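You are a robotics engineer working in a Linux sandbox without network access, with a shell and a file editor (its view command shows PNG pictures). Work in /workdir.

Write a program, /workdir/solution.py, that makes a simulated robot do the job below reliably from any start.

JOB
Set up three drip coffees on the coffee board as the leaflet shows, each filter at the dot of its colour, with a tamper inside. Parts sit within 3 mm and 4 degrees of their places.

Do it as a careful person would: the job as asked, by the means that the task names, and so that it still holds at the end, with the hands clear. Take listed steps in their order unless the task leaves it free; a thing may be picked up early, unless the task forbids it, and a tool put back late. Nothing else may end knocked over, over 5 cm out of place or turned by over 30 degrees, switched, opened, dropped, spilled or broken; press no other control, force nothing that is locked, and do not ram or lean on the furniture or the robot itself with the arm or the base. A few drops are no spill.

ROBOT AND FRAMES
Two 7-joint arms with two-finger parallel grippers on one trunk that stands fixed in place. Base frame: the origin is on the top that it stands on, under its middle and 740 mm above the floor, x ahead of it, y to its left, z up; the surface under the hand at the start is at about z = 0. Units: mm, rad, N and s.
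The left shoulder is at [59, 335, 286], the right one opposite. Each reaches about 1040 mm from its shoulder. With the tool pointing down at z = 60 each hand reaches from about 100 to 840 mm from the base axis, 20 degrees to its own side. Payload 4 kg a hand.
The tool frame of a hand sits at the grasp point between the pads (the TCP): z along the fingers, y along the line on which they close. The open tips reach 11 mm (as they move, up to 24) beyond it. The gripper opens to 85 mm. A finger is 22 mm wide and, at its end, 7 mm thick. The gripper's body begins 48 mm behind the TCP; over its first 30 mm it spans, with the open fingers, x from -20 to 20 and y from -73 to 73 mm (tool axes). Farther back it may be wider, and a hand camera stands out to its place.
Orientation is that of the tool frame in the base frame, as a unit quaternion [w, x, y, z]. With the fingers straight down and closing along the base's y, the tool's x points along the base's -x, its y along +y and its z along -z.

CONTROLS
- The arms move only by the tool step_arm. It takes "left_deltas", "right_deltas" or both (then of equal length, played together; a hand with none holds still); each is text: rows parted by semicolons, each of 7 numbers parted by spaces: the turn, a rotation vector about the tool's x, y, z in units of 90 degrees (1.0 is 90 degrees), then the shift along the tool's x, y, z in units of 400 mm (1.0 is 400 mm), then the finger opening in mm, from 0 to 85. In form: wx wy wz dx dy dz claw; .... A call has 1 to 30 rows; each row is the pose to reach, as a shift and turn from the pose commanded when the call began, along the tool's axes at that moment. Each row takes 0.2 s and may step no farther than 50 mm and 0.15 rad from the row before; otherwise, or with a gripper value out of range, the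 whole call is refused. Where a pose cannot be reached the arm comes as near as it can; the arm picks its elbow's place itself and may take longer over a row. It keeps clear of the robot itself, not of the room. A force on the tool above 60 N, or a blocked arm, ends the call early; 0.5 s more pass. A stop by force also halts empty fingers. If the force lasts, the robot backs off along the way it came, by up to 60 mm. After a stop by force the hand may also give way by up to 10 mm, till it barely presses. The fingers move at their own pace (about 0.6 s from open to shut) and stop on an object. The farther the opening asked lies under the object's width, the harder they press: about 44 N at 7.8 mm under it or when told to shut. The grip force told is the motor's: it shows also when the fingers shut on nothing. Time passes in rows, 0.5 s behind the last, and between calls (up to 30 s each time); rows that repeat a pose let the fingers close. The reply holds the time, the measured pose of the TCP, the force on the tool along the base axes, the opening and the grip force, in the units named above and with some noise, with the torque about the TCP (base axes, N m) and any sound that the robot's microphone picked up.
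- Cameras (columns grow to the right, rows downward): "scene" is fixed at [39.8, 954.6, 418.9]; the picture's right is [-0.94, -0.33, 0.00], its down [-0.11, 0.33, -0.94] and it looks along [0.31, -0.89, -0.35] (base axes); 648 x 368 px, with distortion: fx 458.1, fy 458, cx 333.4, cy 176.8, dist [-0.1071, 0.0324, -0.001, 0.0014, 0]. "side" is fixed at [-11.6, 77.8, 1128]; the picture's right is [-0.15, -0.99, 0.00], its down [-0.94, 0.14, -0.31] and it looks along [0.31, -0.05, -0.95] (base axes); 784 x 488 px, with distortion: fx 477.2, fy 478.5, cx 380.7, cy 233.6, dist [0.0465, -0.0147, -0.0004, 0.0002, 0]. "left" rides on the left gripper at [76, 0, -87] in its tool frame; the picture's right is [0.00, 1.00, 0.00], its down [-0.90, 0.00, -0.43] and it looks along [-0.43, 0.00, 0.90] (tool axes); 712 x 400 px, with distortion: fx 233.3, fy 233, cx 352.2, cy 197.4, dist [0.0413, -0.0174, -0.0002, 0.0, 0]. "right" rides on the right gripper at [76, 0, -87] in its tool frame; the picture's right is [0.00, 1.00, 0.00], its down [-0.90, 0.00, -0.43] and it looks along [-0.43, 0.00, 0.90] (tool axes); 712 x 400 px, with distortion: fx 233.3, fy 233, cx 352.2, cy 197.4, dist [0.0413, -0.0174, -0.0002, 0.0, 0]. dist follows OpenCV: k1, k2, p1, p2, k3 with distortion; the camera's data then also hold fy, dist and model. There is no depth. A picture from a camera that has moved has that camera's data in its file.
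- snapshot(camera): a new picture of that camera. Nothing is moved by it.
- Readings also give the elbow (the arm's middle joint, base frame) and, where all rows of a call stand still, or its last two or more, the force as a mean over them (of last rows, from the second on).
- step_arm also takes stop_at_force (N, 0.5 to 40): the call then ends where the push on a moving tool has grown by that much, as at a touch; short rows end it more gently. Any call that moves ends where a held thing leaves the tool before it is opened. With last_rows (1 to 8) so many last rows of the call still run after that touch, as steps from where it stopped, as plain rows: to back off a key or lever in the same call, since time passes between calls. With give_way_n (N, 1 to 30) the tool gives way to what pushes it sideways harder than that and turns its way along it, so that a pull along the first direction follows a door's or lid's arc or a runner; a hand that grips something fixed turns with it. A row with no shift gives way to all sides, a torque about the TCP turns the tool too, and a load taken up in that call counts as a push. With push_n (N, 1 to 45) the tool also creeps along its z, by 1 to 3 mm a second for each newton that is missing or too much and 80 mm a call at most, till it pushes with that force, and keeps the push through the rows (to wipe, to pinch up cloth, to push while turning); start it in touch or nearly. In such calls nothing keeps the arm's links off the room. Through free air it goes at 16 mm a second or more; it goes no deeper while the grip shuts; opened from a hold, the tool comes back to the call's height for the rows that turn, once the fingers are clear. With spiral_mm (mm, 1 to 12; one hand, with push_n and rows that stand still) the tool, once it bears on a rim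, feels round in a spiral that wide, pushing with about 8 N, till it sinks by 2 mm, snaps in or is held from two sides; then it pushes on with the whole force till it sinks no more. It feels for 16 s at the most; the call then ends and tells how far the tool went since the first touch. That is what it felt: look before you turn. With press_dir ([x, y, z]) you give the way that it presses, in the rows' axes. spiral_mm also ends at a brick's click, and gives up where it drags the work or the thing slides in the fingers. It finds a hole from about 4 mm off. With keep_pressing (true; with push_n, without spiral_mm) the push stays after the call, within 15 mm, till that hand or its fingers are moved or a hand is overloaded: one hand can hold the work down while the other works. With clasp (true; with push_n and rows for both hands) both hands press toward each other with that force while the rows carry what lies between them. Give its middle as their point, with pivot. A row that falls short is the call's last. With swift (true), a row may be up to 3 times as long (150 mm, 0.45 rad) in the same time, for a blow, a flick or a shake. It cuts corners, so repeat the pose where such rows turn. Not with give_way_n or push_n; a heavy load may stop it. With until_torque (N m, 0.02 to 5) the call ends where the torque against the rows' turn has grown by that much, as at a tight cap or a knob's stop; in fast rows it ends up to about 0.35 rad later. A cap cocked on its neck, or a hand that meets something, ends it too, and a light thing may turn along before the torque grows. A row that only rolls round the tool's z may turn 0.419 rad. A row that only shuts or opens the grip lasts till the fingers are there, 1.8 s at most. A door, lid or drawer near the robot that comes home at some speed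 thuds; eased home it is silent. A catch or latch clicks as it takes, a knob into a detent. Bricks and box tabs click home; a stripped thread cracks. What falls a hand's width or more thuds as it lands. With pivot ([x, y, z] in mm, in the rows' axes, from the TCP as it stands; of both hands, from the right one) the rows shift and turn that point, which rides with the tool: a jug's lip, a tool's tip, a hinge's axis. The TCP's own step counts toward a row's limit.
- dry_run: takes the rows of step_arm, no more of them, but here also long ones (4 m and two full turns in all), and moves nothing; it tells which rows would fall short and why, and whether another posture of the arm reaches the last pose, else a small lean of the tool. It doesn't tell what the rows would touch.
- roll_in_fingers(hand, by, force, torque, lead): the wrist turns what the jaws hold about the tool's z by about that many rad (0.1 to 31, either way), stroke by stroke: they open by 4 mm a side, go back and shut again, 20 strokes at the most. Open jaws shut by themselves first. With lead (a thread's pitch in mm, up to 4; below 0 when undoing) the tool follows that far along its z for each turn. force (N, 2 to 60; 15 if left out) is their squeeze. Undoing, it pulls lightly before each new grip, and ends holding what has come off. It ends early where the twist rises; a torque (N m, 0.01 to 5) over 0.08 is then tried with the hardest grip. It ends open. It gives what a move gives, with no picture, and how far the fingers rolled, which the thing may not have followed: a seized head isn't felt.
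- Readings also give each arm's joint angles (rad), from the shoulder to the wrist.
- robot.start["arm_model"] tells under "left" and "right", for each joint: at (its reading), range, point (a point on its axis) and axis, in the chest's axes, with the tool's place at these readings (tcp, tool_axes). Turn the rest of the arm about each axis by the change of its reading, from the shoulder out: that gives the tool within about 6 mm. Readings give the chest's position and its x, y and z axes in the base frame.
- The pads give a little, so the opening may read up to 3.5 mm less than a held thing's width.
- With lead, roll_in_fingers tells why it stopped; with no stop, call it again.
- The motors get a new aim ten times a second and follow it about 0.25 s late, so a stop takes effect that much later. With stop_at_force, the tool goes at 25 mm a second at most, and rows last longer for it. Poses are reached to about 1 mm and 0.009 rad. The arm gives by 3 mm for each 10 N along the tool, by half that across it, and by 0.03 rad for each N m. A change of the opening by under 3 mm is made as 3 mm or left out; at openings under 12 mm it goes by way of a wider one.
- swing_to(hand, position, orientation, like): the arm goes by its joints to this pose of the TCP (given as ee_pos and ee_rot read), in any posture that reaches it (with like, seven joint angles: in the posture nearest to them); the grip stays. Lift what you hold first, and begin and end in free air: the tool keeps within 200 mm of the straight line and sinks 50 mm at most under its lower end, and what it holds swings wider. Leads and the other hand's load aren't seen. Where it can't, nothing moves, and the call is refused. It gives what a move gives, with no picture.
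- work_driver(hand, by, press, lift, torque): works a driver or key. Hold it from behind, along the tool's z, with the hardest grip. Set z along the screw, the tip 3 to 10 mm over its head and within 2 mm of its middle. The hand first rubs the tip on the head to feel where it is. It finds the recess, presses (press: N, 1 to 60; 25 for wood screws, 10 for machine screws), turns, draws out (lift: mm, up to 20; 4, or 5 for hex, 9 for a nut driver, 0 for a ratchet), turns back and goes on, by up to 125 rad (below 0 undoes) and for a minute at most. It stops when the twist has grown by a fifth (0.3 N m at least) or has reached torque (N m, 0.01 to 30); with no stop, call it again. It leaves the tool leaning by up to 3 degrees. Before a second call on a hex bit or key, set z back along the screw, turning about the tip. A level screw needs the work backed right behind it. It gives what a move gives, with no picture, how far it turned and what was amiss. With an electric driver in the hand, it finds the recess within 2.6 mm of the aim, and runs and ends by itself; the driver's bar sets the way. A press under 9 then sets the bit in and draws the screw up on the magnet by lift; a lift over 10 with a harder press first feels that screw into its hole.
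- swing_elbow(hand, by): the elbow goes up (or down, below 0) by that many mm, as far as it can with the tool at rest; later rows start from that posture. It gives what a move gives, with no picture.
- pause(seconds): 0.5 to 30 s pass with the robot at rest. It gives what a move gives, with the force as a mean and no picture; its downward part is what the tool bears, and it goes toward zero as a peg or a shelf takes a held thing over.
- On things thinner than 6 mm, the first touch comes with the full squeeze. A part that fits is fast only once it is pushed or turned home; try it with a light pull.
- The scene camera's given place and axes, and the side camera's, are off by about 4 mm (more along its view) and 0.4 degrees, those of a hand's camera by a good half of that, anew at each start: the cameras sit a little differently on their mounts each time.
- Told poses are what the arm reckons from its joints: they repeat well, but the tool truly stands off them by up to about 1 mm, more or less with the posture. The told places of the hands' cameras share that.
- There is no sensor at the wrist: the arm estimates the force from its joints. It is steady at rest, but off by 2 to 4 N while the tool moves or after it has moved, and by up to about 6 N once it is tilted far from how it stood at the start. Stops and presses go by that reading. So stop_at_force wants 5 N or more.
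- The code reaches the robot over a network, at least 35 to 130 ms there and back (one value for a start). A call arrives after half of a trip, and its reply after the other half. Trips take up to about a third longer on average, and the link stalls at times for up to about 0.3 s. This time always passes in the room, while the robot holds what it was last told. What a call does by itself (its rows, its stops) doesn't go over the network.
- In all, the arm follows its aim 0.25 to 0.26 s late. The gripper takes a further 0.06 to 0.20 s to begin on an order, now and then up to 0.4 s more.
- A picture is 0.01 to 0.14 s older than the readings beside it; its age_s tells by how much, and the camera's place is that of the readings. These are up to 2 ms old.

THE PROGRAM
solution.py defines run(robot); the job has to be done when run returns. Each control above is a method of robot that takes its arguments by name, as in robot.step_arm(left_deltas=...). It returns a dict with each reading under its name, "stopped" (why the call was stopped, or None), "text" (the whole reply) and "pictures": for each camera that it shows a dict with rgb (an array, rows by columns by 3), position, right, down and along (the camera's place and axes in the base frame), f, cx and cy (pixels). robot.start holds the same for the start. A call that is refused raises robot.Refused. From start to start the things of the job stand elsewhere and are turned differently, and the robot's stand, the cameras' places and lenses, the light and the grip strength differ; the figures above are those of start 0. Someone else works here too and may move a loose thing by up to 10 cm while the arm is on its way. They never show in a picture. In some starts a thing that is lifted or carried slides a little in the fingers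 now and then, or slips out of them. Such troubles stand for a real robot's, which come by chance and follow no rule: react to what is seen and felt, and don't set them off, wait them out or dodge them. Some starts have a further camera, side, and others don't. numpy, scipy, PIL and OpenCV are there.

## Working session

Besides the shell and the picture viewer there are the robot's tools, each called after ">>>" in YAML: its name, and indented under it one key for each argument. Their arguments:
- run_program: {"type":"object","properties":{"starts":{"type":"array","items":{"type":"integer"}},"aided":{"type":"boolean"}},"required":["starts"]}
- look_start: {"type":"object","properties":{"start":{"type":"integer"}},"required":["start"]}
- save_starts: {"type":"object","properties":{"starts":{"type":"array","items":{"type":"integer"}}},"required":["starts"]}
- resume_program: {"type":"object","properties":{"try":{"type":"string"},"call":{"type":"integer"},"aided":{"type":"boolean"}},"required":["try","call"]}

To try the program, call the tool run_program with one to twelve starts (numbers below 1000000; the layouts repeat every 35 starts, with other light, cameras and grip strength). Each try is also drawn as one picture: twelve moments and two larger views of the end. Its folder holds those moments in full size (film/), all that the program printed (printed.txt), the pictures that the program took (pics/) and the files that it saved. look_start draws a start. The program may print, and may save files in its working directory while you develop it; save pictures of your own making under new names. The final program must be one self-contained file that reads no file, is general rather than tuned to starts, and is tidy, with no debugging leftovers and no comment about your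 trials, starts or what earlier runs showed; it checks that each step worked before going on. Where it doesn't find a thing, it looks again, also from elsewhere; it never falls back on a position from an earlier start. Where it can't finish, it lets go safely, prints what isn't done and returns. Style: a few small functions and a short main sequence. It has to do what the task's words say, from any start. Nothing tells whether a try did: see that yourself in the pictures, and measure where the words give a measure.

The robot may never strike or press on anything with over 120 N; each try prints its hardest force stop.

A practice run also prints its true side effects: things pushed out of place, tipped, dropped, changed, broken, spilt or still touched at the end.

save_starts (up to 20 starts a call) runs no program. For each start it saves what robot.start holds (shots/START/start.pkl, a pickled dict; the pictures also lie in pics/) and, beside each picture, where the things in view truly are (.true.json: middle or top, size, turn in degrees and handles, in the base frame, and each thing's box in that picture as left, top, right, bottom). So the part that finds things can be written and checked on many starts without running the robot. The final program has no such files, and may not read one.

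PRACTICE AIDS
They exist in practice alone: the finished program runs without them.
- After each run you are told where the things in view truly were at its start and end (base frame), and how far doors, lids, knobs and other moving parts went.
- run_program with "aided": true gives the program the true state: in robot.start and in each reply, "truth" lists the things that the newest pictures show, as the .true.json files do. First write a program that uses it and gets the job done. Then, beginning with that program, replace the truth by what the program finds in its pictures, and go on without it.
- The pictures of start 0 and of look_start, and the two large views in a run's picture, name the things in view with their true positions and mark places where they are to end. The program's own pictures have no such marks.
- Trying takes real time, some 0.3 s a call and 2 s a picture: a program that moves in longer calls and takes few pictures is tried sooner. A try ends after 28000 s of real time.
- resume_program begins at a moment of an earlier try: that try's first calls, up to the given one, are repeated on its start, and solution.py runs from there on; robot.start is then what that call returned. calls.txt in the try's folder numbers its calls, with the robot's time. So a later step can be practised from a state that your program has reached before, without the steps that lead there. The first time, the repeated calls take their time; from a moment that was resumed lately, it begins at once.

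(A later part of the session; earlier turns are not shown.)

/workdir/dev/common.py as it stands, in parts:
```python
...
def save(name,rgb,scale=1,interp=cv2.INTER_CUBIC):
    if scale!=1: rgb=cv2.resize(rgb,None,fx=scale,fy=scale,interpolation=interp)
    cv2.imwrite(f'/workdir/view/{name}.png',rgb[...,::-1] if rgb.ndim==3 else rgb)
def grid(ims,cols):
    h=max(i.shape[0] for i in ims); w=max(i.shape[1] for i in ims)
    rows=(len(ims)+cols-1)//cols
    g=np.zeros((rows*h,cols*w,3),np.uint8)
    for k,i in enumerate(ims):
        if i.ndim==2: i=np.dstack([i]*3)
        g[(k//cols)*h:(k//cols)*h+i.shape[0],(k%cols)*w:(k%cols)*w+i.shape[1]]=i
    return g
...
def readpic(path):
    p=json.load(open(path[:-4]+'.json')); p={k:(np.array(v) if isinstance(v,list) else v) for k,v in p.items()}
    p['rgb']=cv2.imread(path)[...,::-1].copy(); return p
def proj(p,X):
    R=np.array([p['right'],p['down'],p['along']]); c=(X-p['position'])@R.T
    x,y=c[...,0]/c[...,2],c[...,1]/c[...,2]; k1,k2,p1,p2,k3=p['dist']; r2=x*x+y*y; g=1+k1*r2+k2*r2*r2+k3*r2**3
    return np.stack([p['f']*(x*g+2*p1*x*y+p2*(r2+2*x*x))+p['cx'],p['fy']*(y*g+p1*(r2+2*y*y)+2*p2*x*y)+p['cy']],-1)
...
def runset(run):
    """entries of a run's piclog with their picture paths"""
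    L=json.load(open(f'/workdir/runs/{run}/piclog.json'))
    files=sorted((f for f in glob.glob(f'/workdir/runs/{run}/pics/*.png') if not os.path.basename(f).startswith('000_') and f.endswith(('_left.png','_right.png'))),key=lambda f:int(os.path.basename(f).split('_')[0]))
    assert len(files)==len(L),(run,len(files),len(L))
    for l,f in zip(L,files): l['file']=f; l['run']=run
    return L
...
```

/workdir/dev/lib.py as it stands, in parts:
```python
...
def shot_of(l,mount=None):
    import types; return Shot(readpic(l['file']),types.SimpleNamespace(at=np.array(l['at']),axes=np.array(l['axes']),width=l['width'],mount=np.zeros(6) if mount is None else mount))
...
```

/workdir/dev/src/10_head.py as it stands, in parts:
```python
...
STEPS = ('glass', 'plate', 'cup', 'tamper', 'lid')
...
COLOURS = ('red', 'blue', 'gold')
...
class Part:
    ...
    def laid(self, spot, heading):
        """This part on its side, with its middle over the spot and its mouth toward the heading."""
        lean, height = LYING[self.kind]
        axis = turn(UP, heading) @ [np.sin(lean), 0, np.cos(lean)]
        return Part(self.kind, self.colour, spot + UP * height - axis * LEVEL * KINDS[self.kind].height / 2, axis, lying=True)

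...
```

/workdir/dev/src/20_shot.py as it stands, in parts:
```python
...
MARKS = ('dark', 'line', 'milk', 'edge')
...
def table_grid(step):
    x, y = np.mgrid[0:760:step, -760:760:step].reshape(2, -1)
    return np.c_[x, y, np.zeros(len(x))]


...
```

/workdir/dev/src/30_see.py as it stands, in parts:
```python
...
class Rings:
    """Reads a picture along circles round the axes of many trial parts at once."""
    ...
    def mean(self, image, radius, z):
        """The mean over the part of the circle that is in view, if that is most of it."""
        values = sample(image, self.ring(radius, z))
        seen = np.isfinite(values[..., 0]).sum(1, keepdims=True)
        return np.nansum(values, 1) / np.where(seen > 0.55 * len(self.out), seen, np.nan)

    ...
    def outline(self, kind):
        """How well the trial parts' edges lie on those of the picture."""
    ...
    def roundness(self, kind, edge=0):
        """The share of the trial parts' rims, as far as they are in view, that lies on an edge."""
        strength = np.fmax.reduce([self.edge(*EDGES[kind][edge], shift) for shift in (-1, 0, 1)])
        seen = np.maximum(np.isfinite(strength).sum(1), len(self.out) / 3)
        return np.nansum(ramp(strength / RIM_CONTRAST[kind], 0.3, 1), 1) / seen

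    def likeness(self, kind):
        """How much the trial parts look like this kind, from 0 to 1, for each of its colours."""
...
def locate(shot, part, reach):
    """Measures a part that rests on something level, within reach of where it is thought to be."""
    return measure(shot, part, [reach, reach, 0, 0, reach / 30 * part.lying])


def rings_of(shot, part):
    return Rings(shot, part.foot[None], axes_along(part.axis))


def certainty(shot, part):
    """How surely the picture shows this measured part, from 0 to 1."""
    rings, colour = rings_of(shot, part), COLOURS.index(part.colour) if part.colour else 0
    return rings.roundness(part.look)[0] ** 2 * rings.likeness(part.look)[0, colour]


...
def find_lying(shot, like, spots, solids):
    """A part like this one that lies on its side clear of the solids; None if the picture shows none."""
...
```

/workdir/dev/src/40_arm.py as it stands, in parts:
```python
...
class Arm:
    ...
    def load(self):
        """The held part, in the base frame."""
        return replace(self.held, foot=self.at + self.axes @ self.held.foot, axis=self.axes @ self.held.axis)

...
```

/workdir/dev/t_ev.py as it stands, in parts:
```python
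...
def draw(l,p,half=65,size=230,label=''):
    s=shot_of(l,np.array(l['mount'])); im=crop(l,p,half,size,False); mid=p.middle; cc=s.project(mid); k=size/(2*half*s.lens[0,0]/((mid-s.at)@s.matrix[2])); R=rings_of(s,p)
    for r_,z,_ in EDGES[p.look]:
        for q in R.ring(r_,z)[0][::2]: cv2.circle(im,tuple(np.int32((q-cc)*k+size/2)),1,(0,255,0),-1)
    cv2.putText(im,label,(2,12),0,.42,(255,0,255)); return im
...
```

```bash
cd /workdir/runs; cut -c1-220 023_start21/printed.txt | grep -v '^ *\.$' | head -170
```

```text
  dots 17 rms 0.13 [0.9 4.1] [0.37] ('[-1.0 1.0 -3.9]', '[-0.20 0.04 0.07]')
  dots 15 rms 0.13 [1.5 0.6] [0.32] ('[1.2 1.1 3.8]', '[-0.20 0.10 0.03]')
board [338.4 100.3 0.0] 0.16 ('red', 'blue', 'gold') leaflet [537 73 0] 0.0 parts 16 t 109.1
  red cup [452 125] 0.80 e0; gold plate [327 535] 0.79 e1; red plate [378 365] 0.79 e1; gold cup [459 -140] 0.79 e2; blue lid [468 18] 0.79 e0; tamper [319 -257] 0.78 e3; red lid [207 -36] 0.78 e2; blue plate [87 210] 0.
t109.1 plan glass [504 473 0] ('left', '[466.69 0.31 75.71 1.05 0.00 0.00]') 1.05
  t127.0 MOVED glass [504 473 0] -> [514 523 0] score 0.87 err [0.3 -0.0 0.0]
  far glass score 0.87 err [0.1 -0.3 0.0] tilt 0
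t127.0 plan glass [514 523 0] ('left', '[493.48 0.40 75.71 0.26 0.00 0.00]') 1.04
  far glass score 0.88 err [0.1 -0.1 0.0] tilt 0
  near glass score 0.89 err [0.3 -0.1 0.0] tilt 0
  grip glass score 1.00 err [-0.3 -0.4 0.0] tilt 0 w 57.3 in tool [0.2 -0.8 76.2]
  t141.6 ODD move left [562.6 462.1 193.9] yaw 0.66 tilt 0.00 err [0.2 -0.4 -0.3] w 85.3 F [0.8, -0.5, 1.0] q [-0.33 0.60 -0.11 1.41 0.07 1.14 2.68] None ['heard: thud']
DROPPED glass [515 522 118]
  lying? glass [455 596 26] head 133 round 0.94 cert 0.88 err [-1.2 2.7 0.4] tilt 86
  t146.2 NEW glass [483 566 24] 0.94 err [-1.2 2.7 0.4]
TRUTH [('small coffee glass', [456.0, 593.0, 26.0], 86)]
t146.2 plan glass [483 566 24] ('left', '[473.59 0.62 32.69 4.84 -0.59 0.00]') 5.23
t146.2 plan glass [420 -370 0] ('right', '[362.13 0.11 75.71 0.52 0.00 0.00]') 0.73
t146.2 plan glass [483 566 24] ('left', '[473.59 0.62 32.69 4.84 -0.59 0.00]') 5.23
  far glass score 0.00 err [0.1 -0.2 0.4] tilt 86
  near glass score 0.00 err [-0.2 -0.2 0.4] tilt 86
  grip glass score 0.90 err [0.3 -0.4 0.4] tilt 87 w 55.2 in tool [-41.5 0.1 38.4]
  held SLID [-1.2 -0.8 1.3] lean 0.5 score 0.78 err [-0.4 -0.3 1.2] tilt 1 tool tilt 0.91
  held  [-0.8 -0.0 0.3] lean 0.2 score 0.67 err [-0.3 -0.4 0.9] tilt 1 tool tilt 0.90
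  over glass [-0.7 -0.4 13.1]
  seated glass [-0.0 0.3 1.5]
UPRIGHT glass after 1
t190.2 plan glass [542 379 0] ('left', '[484.85 0.10 75.71 0.52 0.00 0.00]') 1.02
  far glass score 0.88 err [-0.0 -0.4 0.0] tilt 0
  near glass score 0.88 err [-0.1 -0.3 0.0] tilt 0
  grip glass score 1.00 err [-0.1 0.2 0.0] tilt 0 w 56.4 in tool [-0.9 -0.3 75.8]
  t208.4 ODD move left [481.1 463.9 193.9] yaw 0.63 tilt -0.00 err [0.2 0.3 1.0] w 85.3 F [-0.7, -2.2, -1.0] q [-0.49 0.44 -0.25 1.69 0.13 1.02 2.71] None ['heard: thud']
DROPPED glass [543 379 118]
  lying? glass [602 312 26] head -50 round 0.94 cert 0.87 err [1.2 0.6 -1.6] tilt 84
  t213.2 NEW glass [576 343 24] 0.94 err [1.2 0.6 -1.6]
TRUTH [('small coffee glass', [601.0, 311.0, 28.0], 84)]
t213.2 plan glass [576 343 24] None inf
MISSING the glass is out of reach [('small coffee glass', [601.0, 311.0, 28.0], 84)]
t213.2 plan glass [191 150 0] ('right', '[497.79 -1.31 75.71 0.52 0.00 0.00]') 1.01
  far glass score 0.85 err [-1.0 1.2 0.0] tilt 0
  near glass score 0.69 err [-0.9 0.8 0.0] tilt 0
  grip glass score 1.00 err [-0.6 -0.4 0.0] tilt 1 w 57.3 in tool [0.2 0.3 76.1]
  t242.3 ODD move right [113.1 227.4 194.0] yaw 0.78 tilt -0.00 err [9.3 -9.8 -0.1] w 85.3 F [-0.1, -1.3, 0.0] q [1.08 0.78 -0.74 1.26 0.52 1.29 2.10] None ['right hand out of reach, approached as far as the arm can: row
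DROPPED glass [189 150 118]
  lying? glass [239 118 26] head 80 round 0.87 cert 0.77 err [1.2 14.4 -14.6] tilt 0
  t259.8 NEW glass [232 78 24] 0.87 err [1.2 14.4 -14.6]
TRUTH [('small coffee glass', [601.0, 311.0, 28.0], 84)]
t259.8 plan glass [576 343 24] None inf
MISSING the glass is out of reach [('small coffee glass', [601.0, 311.0, 28.0], 84)]
t259.8 plan red cup [452 125 0] ('left', '[442.43 -0.48 55.93 0.52 0.00 0.00]') 0.94
  far red cup score 0.79 err [0.6 0.1 0.0] tilt 0
  near red cup score 0.79 err [0.9 0.1 0.0] tilt 0
  grip red cup score 1.00 err [0.3 -0.1 0.0] tilt 0 w 56.4 in tool [0.1 -0.1 55.8]
  t277.5 ODD move left [457.2 7.6 173.9] yaw 0.04 tilt -0.00 err [0.3 -0.2 0.1] w 85.3 F [-1.4, -1.6, -1.6] q [0.31 0.69 -0.64 1.46 0.43 1.14 2.07] None ['heard: thud']
DROPPED red cup [453 125 118]
  t282.2 NEW red cup [512 93 0] 0.55 err [-0.6 1.0 0.0]
TRUTH [('small coffee glass', [601.0, 311.0, 28.0], 84)]
UPRIGHT red cup after 0
t282.2 plan blue cup [434 -235 0] ('left', '[677.32 -0.99 55.93 1.57 0.00 0.00]') 1.55
  far blue cup score 0.76 err [1.5 -0.2 0.0] tilt 0
  near blue cup score 0.71 err [1.1 -0.2 0.0] tilt 0
  grip blue cup score 1.00 err [0.6 -0.2 0.0] tilt 0 w 56.0 in tool [-0.4 -0.5 56.5]
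  t299.6 ODD move left [470.1 -285.8 173.3] yaw 0.58 tilt -0.00 err [-16.8 24.5 -0.1] w 56.0 F [0.1, -1.5, -1.2] q [0.98 1.30 -0.41 0.02 0.41 1.82 1.57] None ['left hand out of reach, approached as far as the arm can: ro
before drop: the left arm did not get where it was sent
t299.6 plan gold cup [459 -140 0] ('left', '[616.60 -0.87 55.93 0.52 0.00 0.00]') 1.24
  tight way 6
  t302.9 ODD move left [459.4 -139.7 143.0] yaw -0.34 tilt 0.00 err [-0.2 0.3 0.3] w 78.0 F [-0.9, -3.5, -0.5] q [0.65 0.92 -0.51 1.04 0.43 1.27 2.37] None ['heard: thud']
  far gold cup score 0.79 err [0.2 0.9 0.0] tilt 0
  near gold cup score 0.81 err [0.5 0.7 0.0] tilt 0
  grip gold cup score 1.00 err [0.8 0.6 0.0] tilt 0 w 56.4 in tool [-0.3 0.0 55.7]
  t315.7 ODD move left [497.6 -40.1 174.2] yaw -0.35 tilt 0.00 err [-0.9 0.2 0.0] w 85.3 F [0.2, 0.0, 1.2] q [0.43 0.80 -0.56 1.20 0.42 1.25 2.51] None ['heard: thud']
DROPPED gold cup [462 -139 118]
  lying? gold cup [449 -276 29] head -82 round 0.89 cert 0.79 err [-1.8 -0.0 1.0] tilt 88
  t331.2 NEW gold cup [445 -246 28] 0.89 err [-1.8 -0.0 1.0]
TRUTH [('blue filter cup', [393.0, -321.0, 28.0], 88), ('small coffee glass', [601.0, 311.0, 28.0], 84), ('gold filter cup', [451.0, -276.0, 28.0], 88)]
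t331.2 plan gold cup [445 -246 28] ('right', '[392.82 -0.13 35.38 4.70 -0.42 0.00]') 11.46
t331.2 plan gold cup [390 -160 0] ('right', '[371.08 -0.48 55.93 0.52 0.00 0.00]') 0.77
t331.2 plan gold cup [445 -246 28] ('right', '[392.82 -0.13 35.38 4.70 -0.42 0.00]') 11.46
  far gold cup score 0.00 err [-0.9 1.5 1.0] tilt 88
  near gold cup score 0.00 err [-1.1 0.7 1.0] tilt 88
the gold cup was not gripped ; again
t351.2 plan gold cup [446 -248 28] ('right', '[393.97 -0.13 35.38 4.68 -0.42 0.00]') 9.34
t351.2 plan gold cup [420 -160 0] ('right', '[397.99 -0.44 55.93 0.79 0.00 0.00]') 0.88
t351.2 plan gold cup [446 -248 28] ('right', '[393.97 -0.13 35.38 4.68 -0.42 0.00]') 9.34
  far gold cup score 0.00 err [-0.8 1.1 1.0] tilt 88
  near gold cup score 0.00 err [-1.2 1.0 1.0] tilt 88
the gold cup was not gripped ; again
t360.9 plan gold cup [446 -248 28] ('right', '[393.68 -0.13 35.38 4.68 -0.42 0.00]') 9.48
t360.9 plan gold cup [420 -160 0] ('right', '[397.99 -0.44 55.93 0.79 0.00 0.00]') 0.88
t360.9 plan gold cup [446 -248 28] ('right', '[393.68 -0.13 35.38 4.68 -0.42 0.00]') 9.48
  far gold cup score 0.00 err [-1.4 1.0 1.0] tilt 88
  near gold cup score 0.00 err [-1.1 1.1 1.0] tilt 88
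the gold cup was not gripped ; again
t370.6 plan gold cup [445 -248 28] ('right', '[393.61 -0.13 35.38 4.68 -0.42 0.00]') 8.99
t370.6 plan gold cup [420 -160 0] ('right', '[397.99 -0.44 55.93 0.79 0.00 0.00]') 0.88
t370.6 plan gold cup [445 -248 28] ('right', '[393.61 -0.13 35.38 4.68 -0.42 0.00]') 8.99
  far gold cup score 0.00 err [-1.3 1.1 1.0] tilt 88
  near gold cup score 0.00 err [-1.0 1.1 1.0] tilt 88
the gold cup was not gripped ; again
t380.3 plan gold cup [445 -248 28] ('right', '[393.60 -0.13 35.38 4.68 -0.42 0.00]') 9.55
t380.3 plan gold cup [420 -160 0] ('right', '[397.99 -0.44 55.93 0.79 0.00 0.00]') 0.88
t380.3 plan gold cup [445 -248 28] ('right', '[393.60 -0.13 35.38 4.68 -0.42 0.00]') 9.55
  far gold cup score 0.00 err [-1.4 1.4 1.0] tilt 88
  near gold cup score 0.00 err [-1.3 1.1 1.0] tilt 88
the gold cup was not gripped ; again
Not done: glass at the red dot, glass at the blue dot, glass at the gold dot, plate at the red dot, plate at the blue dot, plate at the gold dot, cup at the red dot, cup at the blue dot, cup at the gold dot, tamper at th
robot time 398.1 wall 584 cpu 59
                                                                                                                                                                                                                            
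```

```bash
cd /workdir/dev; cat lib.py ev.py crops.py t_ev.py t_ly3.py | cut -c1-260; python3 - <<'E'
import json
for r,ts in (('023_start7',(149.2,197.1,217.7)),('023_start21',(213.2,259.8,331.2))):
    L=json.load(open(f'/workdir/runs/{r}/piclog.json'))
    for i,l in enumerate(L):
        if any(abs(l['t']-t)<0.3 for t in ts) or (r=='023_start21' and 331<l['t']<352): print(r,i,l['t'],l['tag'],l['hand'],[round(x) for x in l['at']])
E
ls /workdir/runs/023_start21/pics | head -8
```

```text
import glob, os, sys
from common import *
_src=''.join(open(f'/workdir/dev/src/{n}').read() for n in ['10_head.py','20_shot.py','30_see.py','40_arm.py','50_room.py','60_plan.py'] if os.path.exists(f'/workdir/dev/src/{n}'))
import linecache; linecache.cache['SRC']=(len(_src),None,_src.splitlines(True),'SRC')
def note(*a): pass
exec(compile(_src,'SRC','exec'))
NAMES = {'small coffee glass': 'glass', 'drip plate': 'plate', 'filter cup': 'cup', 'coffee tamper': 'tamper', 'filter lid': 'lid'}
def true_parts(truth):
    out = []
    for t in truth:
        for n, k in NAMES.items():
            if t['name'].endswith(n):
                c = t['name'].split()[0]
                p = Part(k, c if c in COLOURS else None, np.array(t['centre']) - UP * KINDS[k].height / 2); p.tilt = t['tilt']
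                if abs(p.foot[2]) < 1: p.foot[2] = 0
                out.append(p)
        if t['name'].startswith('coffee tin'):
            p=Part('tin', None, np.array(t['centre']) * [1, 1, 0]); p.tilt=0; out.append(p)
    return out
def true_board(L):
    b=[t for l in L for t in l['truth'] if t['name']=='coffee board'][0]
    return Board(np.array(b['centre'])*LEVEL, np.radians(b['yaw'] + 90), COLOURS)
def shot_of(l,mount=None):
    import types; return Shot(readpic(l['file']),types.SimpleNamespace(at=np.array(l['at']),axes=np.array(l['axes']),width=l['width'],mount=np.zeros(6) if mount is None else mount))
def show(shot):
    return np.uint8(np.clip(np.nan_to_num(shot.rgb*200,nan=0)+np.isnan(shot.rgb)*[120,0,120],0,255))
import json,glob,numpy as np
from collections import defaultdict
H={'glass':82,'plate':16,'cup':60,'tamper':35,'lid':28}
def true_of(l,p):
    ts=[t for t in l['truth'] or [] if p['kind'] in t['name'] and (p['colour'] or '') in t['name']]
    mid=np.array(p['foot'])+np.array(p['axis'])*H[p['kind']]/2
    if not ts: return None,None
    t=min(ts,key=lambda t:np.linalg.norm(mid-t['centre'])); return mid-t['centre'],t
def Rz(a): return np.array([[np.cos(a),-np.sin(a),0],[np.sin(a),np.cos(a),0],[0,0,1]])
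def events(pat):
    for d in sorted(glob.glob(f'/workdir/runs/{pat}')):
        L=json.load(open(d+'/piclog.json')); E=[json.loads(x) for x in open(d+'/events.jsonl')]
        yield d.split('/')[-1],L,E
from lib import *
from ev import events
def part_of(p): return Part(p["kind"],p["colour"],np.array(p["foot"]),np.array(p["axis"]),lying=p.get("lying",False))
def crop(l,part,half=45,size=300,draw=True,raw=True):
    s=shot_of(l,np.array(l['mount']))
    pic=readpic(l['file'])
    K=s.lens; size_=pic['rgb'].shape[1::-1]
    px,_=cv2.initUndistortRectifyMap(K,np.array(pic['dist']),None,K,size_,cv2.CV_32FC2)
    im=cv2.remap(pic['rgb'],px,None,cv2.INTER_CUBIC) if raw else show(s)
    mid=(part.foot+part.top)/2; c=s.project(mid); h=half*K[0,0]/((mid-s.at)@s.matrix[2]); k=size/(2*h)
    M=np.array([[k,0,size/2-k*c[0]],[0,k,size/2-k*c[1]]]); out=cv2.warpAffine(im,M,(size,size),flags=cv2.INTER_CUBIC)
    if draw:
        for r,z,f in EDGES[part.kind]:
            for p in s.project(part.foot+circle(r,z,24)@axes_along(part.axis).T):
                q=M@np.r_[p,1]; cv2.circle(out,(int(round(q[0])),int(round(q[1]))),1,(0,255,0),-1)
    return out
"""t_ev.py RUN 'python filter on tag,p,i' [max]: crops of the fits that a run made"""
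from crops import *
import sys
def draw(l,p,half=65,size=230,label=''):
    s=shot_of(l,np.array(l['mount'])); im=crop(l,p,half,size,False); mid=p.middle; cc=s.project(mid); k=size/(2*half*s.lens[0,0]/((mid-s.at)@s.matrix[2])); R=rings_of(s,p)
    for r_,z,_ in EDGES[p.look]:
        for q in R.ring(r_,z)[0][::2]: cv2.circle(im,tuple(np.int32((q-cc)*k+size/2)),1,(0,255,0),-1)
    cv2.putText(im,label,(2,12),0,.42,(255,0,255)); return im
def fits(run):
    L=runset(run)
    for e in map(json.loads,open(f'/workdir/runs/{run}/events.jsonl')):
        if e[0] in('vs','held'):
            tag,p=(e[2],e[3]) if e[0]=='vs' else (L[e[1]]['tag'],e[3])
            q=part_of(p); q.score=p['score']; yield e[1],tag,q,L[e[1]],e[4]
if __name__=='__main__':
    ims=[]
    for run in sys.argv[1].split():
        for i,tag,p,l,arm in fits(run):
            if eval(sys.argv[2]) and len(ims)<int(sys.argv[3]): ims.append(draw(l,p,label=f"{i} {tag} {p.score:.2f} t{arm['tilt']:.2f}"))
    save('c',grid(ims,6))
from crops import *
import sys,lib,time
from multiprocessing import Pool
def work(a):
    run,l,t=a; cv2.setNumThreads(1)
    s=shot_of(l,np.array(l['mount'])); kind=[k for k in STEPS if k in t['name']][0]; col=t['name'].split()[0]
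    like=Part(kind,col if col in COLOURS else None,np.zeros(3)); c=np.array(t['centre'],float)
    g=table_grid(4); g=g[np.linalg.norm(g[:,:2]-c[:2],axis=1)<70]
    got=[]; lib.note=lambda w,p,s,f: got.append((p,f)); t0=time.time()
    r=find_lying(s,like,g,[]); v=s.at-c
    if not got: return f"{run} {l['i']} {l['tag']} v {v.round()} none",None
    p,f=min(got,key=lambda x:apart(x[0].middle,c)); o=[rings_of(s,q).outline(q.look)[0] for q in f]
    flip=max([x for x,q in zip(o,f) if q.axis@p.axis<0.7])
    im=crop(l,p,60,200,False); mid=p.middle; cc=s.project(mid); k=200/(2*60*s.lens[0,0]/((mid-s.at)@s.matrix[2])); R=rings_of(s,p)
    for r_,z,_ in EDGES[p.look]:
        for q in R.ring(r_,z)[0][::2]: cv2.circle(im,tuple(np.int32((q-cc)*k+100)),0,(0,255,0),-1)
    return f"{run} {l['i']} {l['tag']} v {v.round()} err {(p.middle-c).round(1)[:2]} head {np.degrees(np.arctan2(p.axis[1],p.axis[0])):.0f} out {max(o):.2f} next {flip:.2f} round {p.score:.2f} cert {certainty(s,p):.2f} {time.time()-t0:.1f}s",im
if __name__=='__main__':
    J=[]
    for run in sys.argv[2:]:
        L=runset(run); C=[]
        for i,l in enumerate(L):
            l['i']=i
            for t in l['truth']:
                if t.get('tilt',0)>30 and any(k in t['name'] for k in LYING):
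                    pic=readpic(l['file']); c=np.array(t['centre']); uv=proj(pic,c); v=pic['position']-c
                    if 60<uv[0]<650 and 20<uv[1]<250 and np.hypot(*v[:2])<370: C.append((run,l,t))
        J+=C[::max(1,len(C)//int(sys.argv[1]))][:int(sys.argv[1])]
    R=Pool(2).map(work,J)
    for s,_ in R: print(s)
    save('c',grid([im for _,im in R if im is not None],7))
023_start7 31 149.2 look left [459, 118, 320]
023_start7 40 197.1 look left [215, 51, 319]
023_start7 44 217.7 look left [371, 257, 320]
023_start21 41 213.2 look left [543, 379, 320]
023_start21 45 259.8 look left [249, 71, 320]
023_start21 56 331.2 look right [461, -138, 319]
023_start21 57 343.6 far right [456, -326, 143]
023_start21 58 346.0 near right [455, -307, 97]
000_left.json
000_left.png
000_right.json
000_right.png
000_scene.json
000_scene.png
000_side.json
000_side.png
```

```bash
cd /workdir/dev; export OMP_NUM_THREADS=1 OPENBLAS_NUM_THREADS=1; cat common.py | cut -c1-220; python3 - <<'E'
from crops import *
ims=[]
for r,i in (('023_start7',31),('023_start7',40),('023_start21',41),('023_start21',45),('023_start21',56),('023_start21',58)):
    l=runset(r)[i]; ims.append(readpic(l['file'])['rgb'])
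save('c',grid(ims,2))
E
```

```text
import pickle, json, glob, os, numpy as np, cv2
def load(s): return pickle.load(open(f'/workdir/shots/{s}/start.pkl','rb'))
def truth(s):
    out={}
    for f in glob.glob(f'/workdir/shots/{s}/pics/*.true.json'):
        for t in json.load(open(f))['things']:
            out[(t['name'],tuple(t['centre']))]=t
    return list(out.values())
def save(name,rgb,scale=1,interp=cv2.INTER_CUBIC):
    if scale!=1: rgb=cv2.resize(rgb,None,fx=scale,fy=scale,interpolation=interp)
    cv2.imwrite(f'/workdir/view/{name}.png',rgb[...,::-1] if rgb.ndim==3 else rgb)
def grid(ims,cols):
    h=max(i.shape[0] for i in ims); w=max(i.shape[1] for i in ims)
    rows=(len(ims)+cols-1)//cols
    g=np.zeros((rows*h,cols*w,3),np.uint8)
    for k,i in enumerate(ims):
        if i.ndim==2: i=np.dstack([i]*3)
        g[(k//cols)*h:(k//cols)*h+i.shape[0],(k%cols)*w:(k%cols)*w+i.shape[1]]=i
    return g
from scipy.spatial.transform import Rotation as Rot
def qmat(q): return Rot.from_quat([q[1], q[2], q[3], q[0]]).as_matrix()
def readpic(path):
    p=json.load(open(path[:-4]+'.json')); p={k:(np.array(v) if isinstance(v,list) else v) for k,v in p.items()}
    p['rgb']=cv2.imread(path)[...,::-1].copy(); return p
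def proj(p,X):
    R=np.array([p['right'],p['down'],p['along']]); c=(X-p['position'])@R.T
    x,y=c[...,0]/c[...,2],c[...,1]/c[...,2]; k1,k2,p1,p2,k3=p['dist']; r2=x*x+y*y; g=1+k1*r2+k2*r2*r2+k3*r2**3
    return np.stack([p['f']*(x*g+2*p1*x*y+p2*(r2+2*x*x))+p['cx'],p['fy']*(y*g+p1*(r2+2*y*y)+2*p2*x*y)+p['cy']],-1)
def rect(p,x0,x1,y0,y1,z,s):
    X,Y=np.meshgrid(np.arange(x1,x0,-s),np.arange(y1,y0,-s),indexing='ij')
    uv=proj(p,np.dstack([X,Y,np.full(X.shape,z)])).astype(np.float32)
    return cv2.remap(p['rgb'],uv[...,0],uv[...,1],cv2.INTER_CUBIC)
def ray(p,uv):
    K=np.array([[p['f'],0,p['cx']],[0,p['fy'],p['cy']],[0,0,1]])
    n=cv2.undistortPointsIter(np.array(uv,float).reshape(-1,1,2),K,np.array(p['dist'],float),None,None,(3,30,1e-9)).reshape(-1,2)
    d=np.c_[n,np.ones(len(n))]@np.array([p['right'],p['down'],p['along']]); return d/np.linalg.norm(d,axis=1,keepdims=True)
def tri(obs):
    A=np.zeros((3,3));b=np.zeros(3)
    for p,uv in obs:
        d=ray(p,uv)[0];M=np.eye(3)-np.outer(d,d);A+=M;b+=M@p['position']
    return np.linalg.solve(A,b)
def runset(run):
    """entries of a run's piclog with their picture paths"""
    L=json.load(open(f'/workdir/runs/{run}/piclog.json'))
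    files=sorted((f for f in glob.glob(f'/workdir/runs/{run}/pics/*.png') if not os.path.basename(f).startswith('000_') and f.endswith(('_left.png','_right.png'))),key=lambda f:int(os.path.basename(f).split('_')[0]))
    assert len(files)==len(L),(run,len(files),len(L))
    for l,f in zip(L,files): l['file']=f; l['run']=run
    return L
RUNS=['007_start1','008_start2','008_start4','008_start6','008_start13','008_start14']
```

View /workdir/view/c.png

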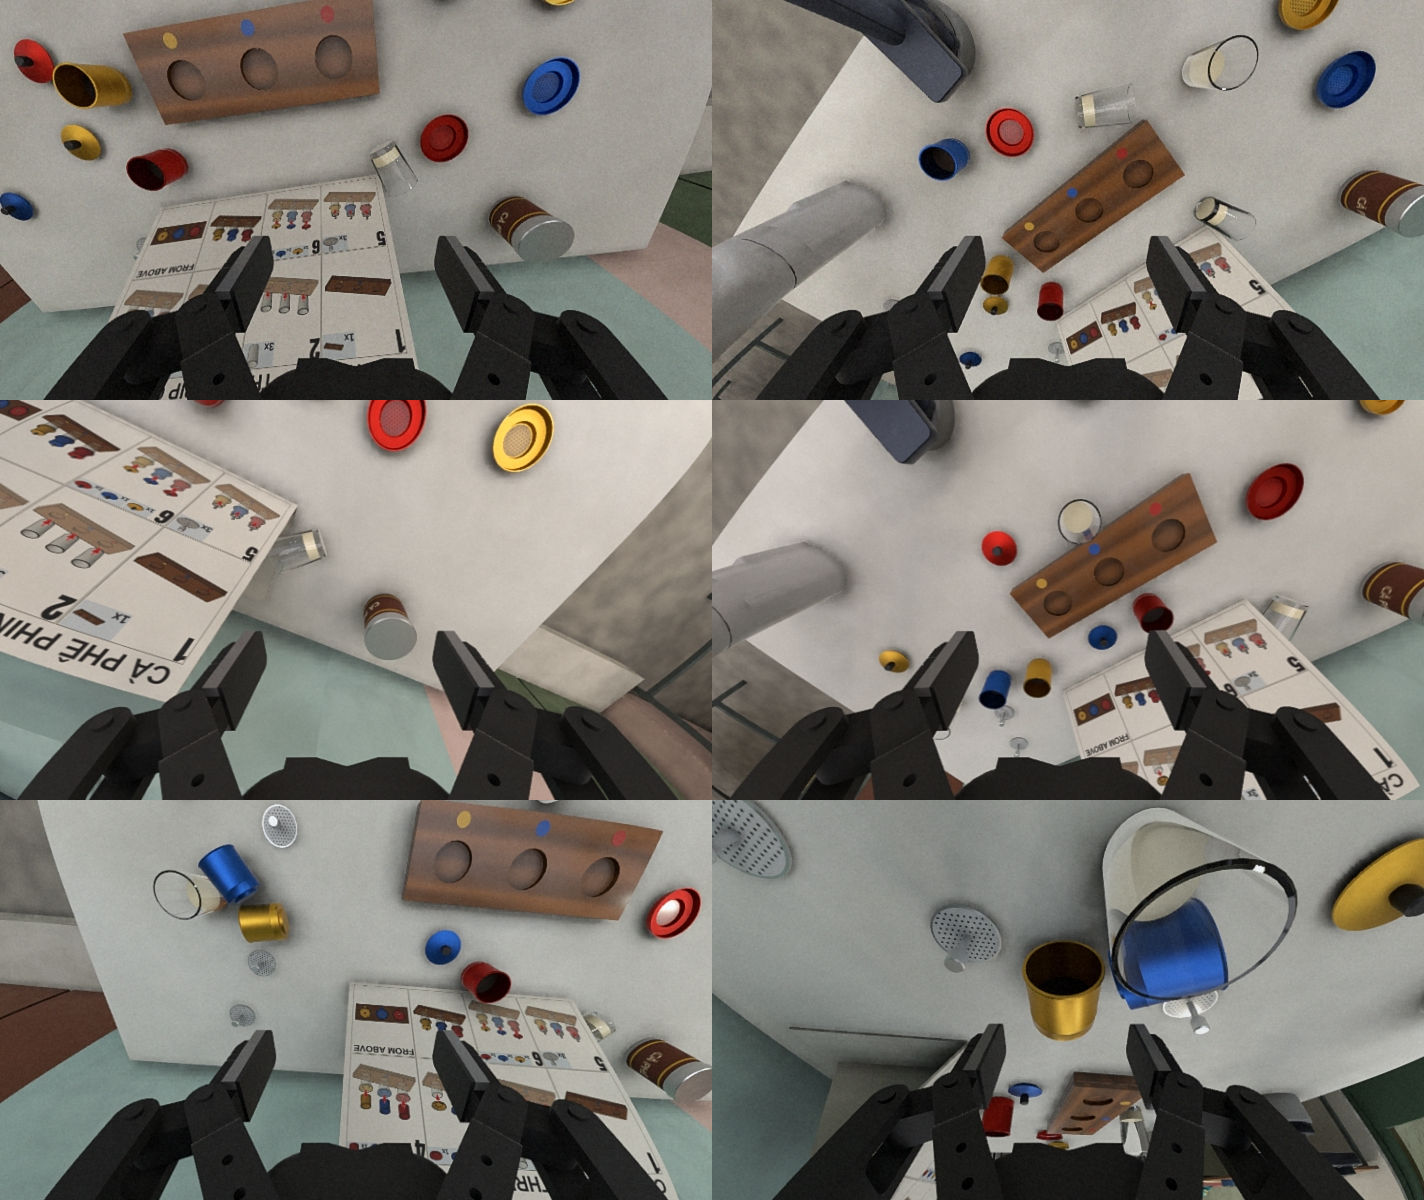

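```bash
cd /workdir/dev; export OMP_NUM_THREADS=1 OPENBLAS_NUM_THREADS=1; python3 - <<'E'
from crops import *
from t_ev import draw
import lib
L=runset('023_start21'); l=L[45]; s=shot_of(l,np.array(l['mount']))
p=locate(s,Part('glass',None,np.array([238.,104,0])),10); print(p.foot,p.score,certainty(s,p))
R=rings_of(s,p)
for n,r,z in (('line',27.75,81),('line',20,81),('dark',18,81),('milk',15,25)): print(n,R.mean(s.marks,r,z)[0,MARKS.index(n)])
print(R.roundness('glass'),R.outline('glass'))
g=table_grid(4); g=g[np.linalg.norm(g[:,:2]-p.foot[:2],axis=1)<30]; print(Rings(s,g,count=16).likeness('glass').max())
q=Part('glass',None,np.zeros(3)).laid(np.array([239,118,0.]),np.radians(80)); q=locate(s,q,8); print(q.middle,rings_of(s,q).outline(q.look),certainty(s,q))
ims=[draw(l,p,size=350),draw(l,q,size=350)]
L=runset('023_start7'); l=L[40]; s=shot_of(l,np.array(l['mount']))
for m,h in (([486,164,0],-152),([515,177,0],23)):
    q=locate(s,p.laid(np.array(m,float),np.radians(h)),8); print(q.middle,rings_of(s,q).outline(q.look),certainty(s,q)); ims.append(draw(l,q,size=350))
save('c',grid(ims,4))
E
```

```text
[238.14601767 104.33647446   0.        ] 0.8360583782196045 0.46444727280875153
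line 0.8270235061645508
line 0.15779062112172446
dark 0.09210144480069478
milk 1.0
[0.83605838] [1.0348066]
0.6897560543623786
[239.00703648 118.10491191  26.36001542] [0.50306976] 0.7429735533183774
[484.92749107 164.54324786  26.36001542] [1.4433302] 0.8219776595770208
[516.09763672 176.81359965  26.36001542] [2.2562752] 0.0
```

View /workdir/view/c.png

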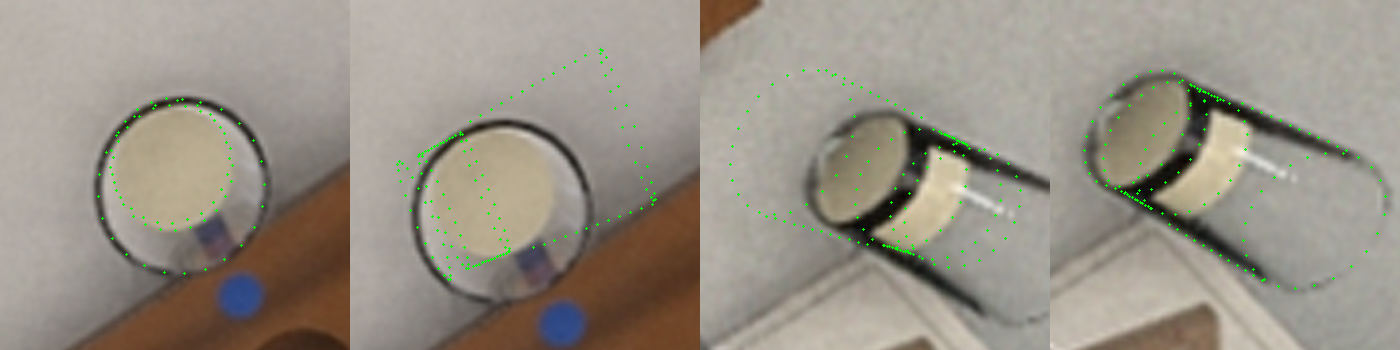

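```bash
cd /workdir/dev; export OMP_NUM_THREADS=1 OPENBLAS_NUM_THREADS=1; ls /workdir/runs | tr '\n' ' '; cat > t_ly5.py <<'E'
"""collects pictures with lying parts in view; caches 12 fits each"""
from crops import *
import sys,lib,time,pickle
from multiprocessing import Pool
def work(a):
    run,l,t=a; cv2.setNumThreads(1)
    s=shot_of(l,np.array(l['mount'])); kind=[k for k in STEPS if k in t['name']][0]; col=t['name'].split()[0]
    like=Part(kind,col if col in COLOURS else None,np.zeros(3)); c=np.array(t['centre'],float)
    g=table_grid(4); g=g[np.linalg.norm(g[:,:2]-c[:2],axis=1)<60]
    got=[]; orig=lib.best_of
    def spy(shot,trials,reach):
        f=[locate(shot,x,reach) for x in trials]; got.append(f); return f[0]
    lib.best_of=spy; old=lib.certainty; lib.certainty=lambda *a:1
    find_lying(s,like,g,[]); lib.best_of=orig; lib.certainty=old
    return dict(run=run,l=l,t=t,fits=[vars(p) for p in got[0]] if got else None)
if __name__=='__main__':
    J=[]
    for run in sorted(os.listdir('/workdir/runs')):
        if run<'016': continue
        try: L=runset(run)
        except Exception as e: continue
        C=[]
        for i,l in enumerate(L):
            l['i']=i
            for t in l['truth'] or []:
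                if (t.get('tilt',0)>30 or (run>='023' and i>30 and i%4==0)) and any(k in t['name'] for k in ('coffee glass','filter cup')) and t['centre'][2]<45:
                    pic=readpic(l['file']); c=np.array(t['centre']); uv=proj(pic,c); v=pic['position']-c
                    if 60<uv[0]<650 and 20<uv[1]<250 and np.hypot(*v[:2])<370: C.append((run,l,t))
        J+=C[::max(1,len(C)//22)]
    print(len(J),flush=True)
    pickle.dump(Pool(2).map(work,J),open('ly5.pkl','wb'))
E
time python3 t_ly5.py
```

```text
002_start1 004_start0 005_start0 006_start1 007_start1 008_start13 008_start14 008_start2 008_start4 008_start6 009_start13 009_start3 010_start13 010_start14 010_start3 010_start5 011_start0 011_start10 011_start11 011_start12 011_start15 011_start16 011_start17 011_start7 011_start8 011_start9 012_start0 013_start10 014_start17 015_start10 016_start17 017_start10 018_start11 018_start12 018_start16 018_start18 018_start19 018_start20 018_start21 018_start22 018_start23 018_start7 019_start12 020_start12 021_start12 022_start21 022_start7 023_start21 023_start7 141
real	1m15.652s
user	2m20.876s
sys	0m0.926s
```

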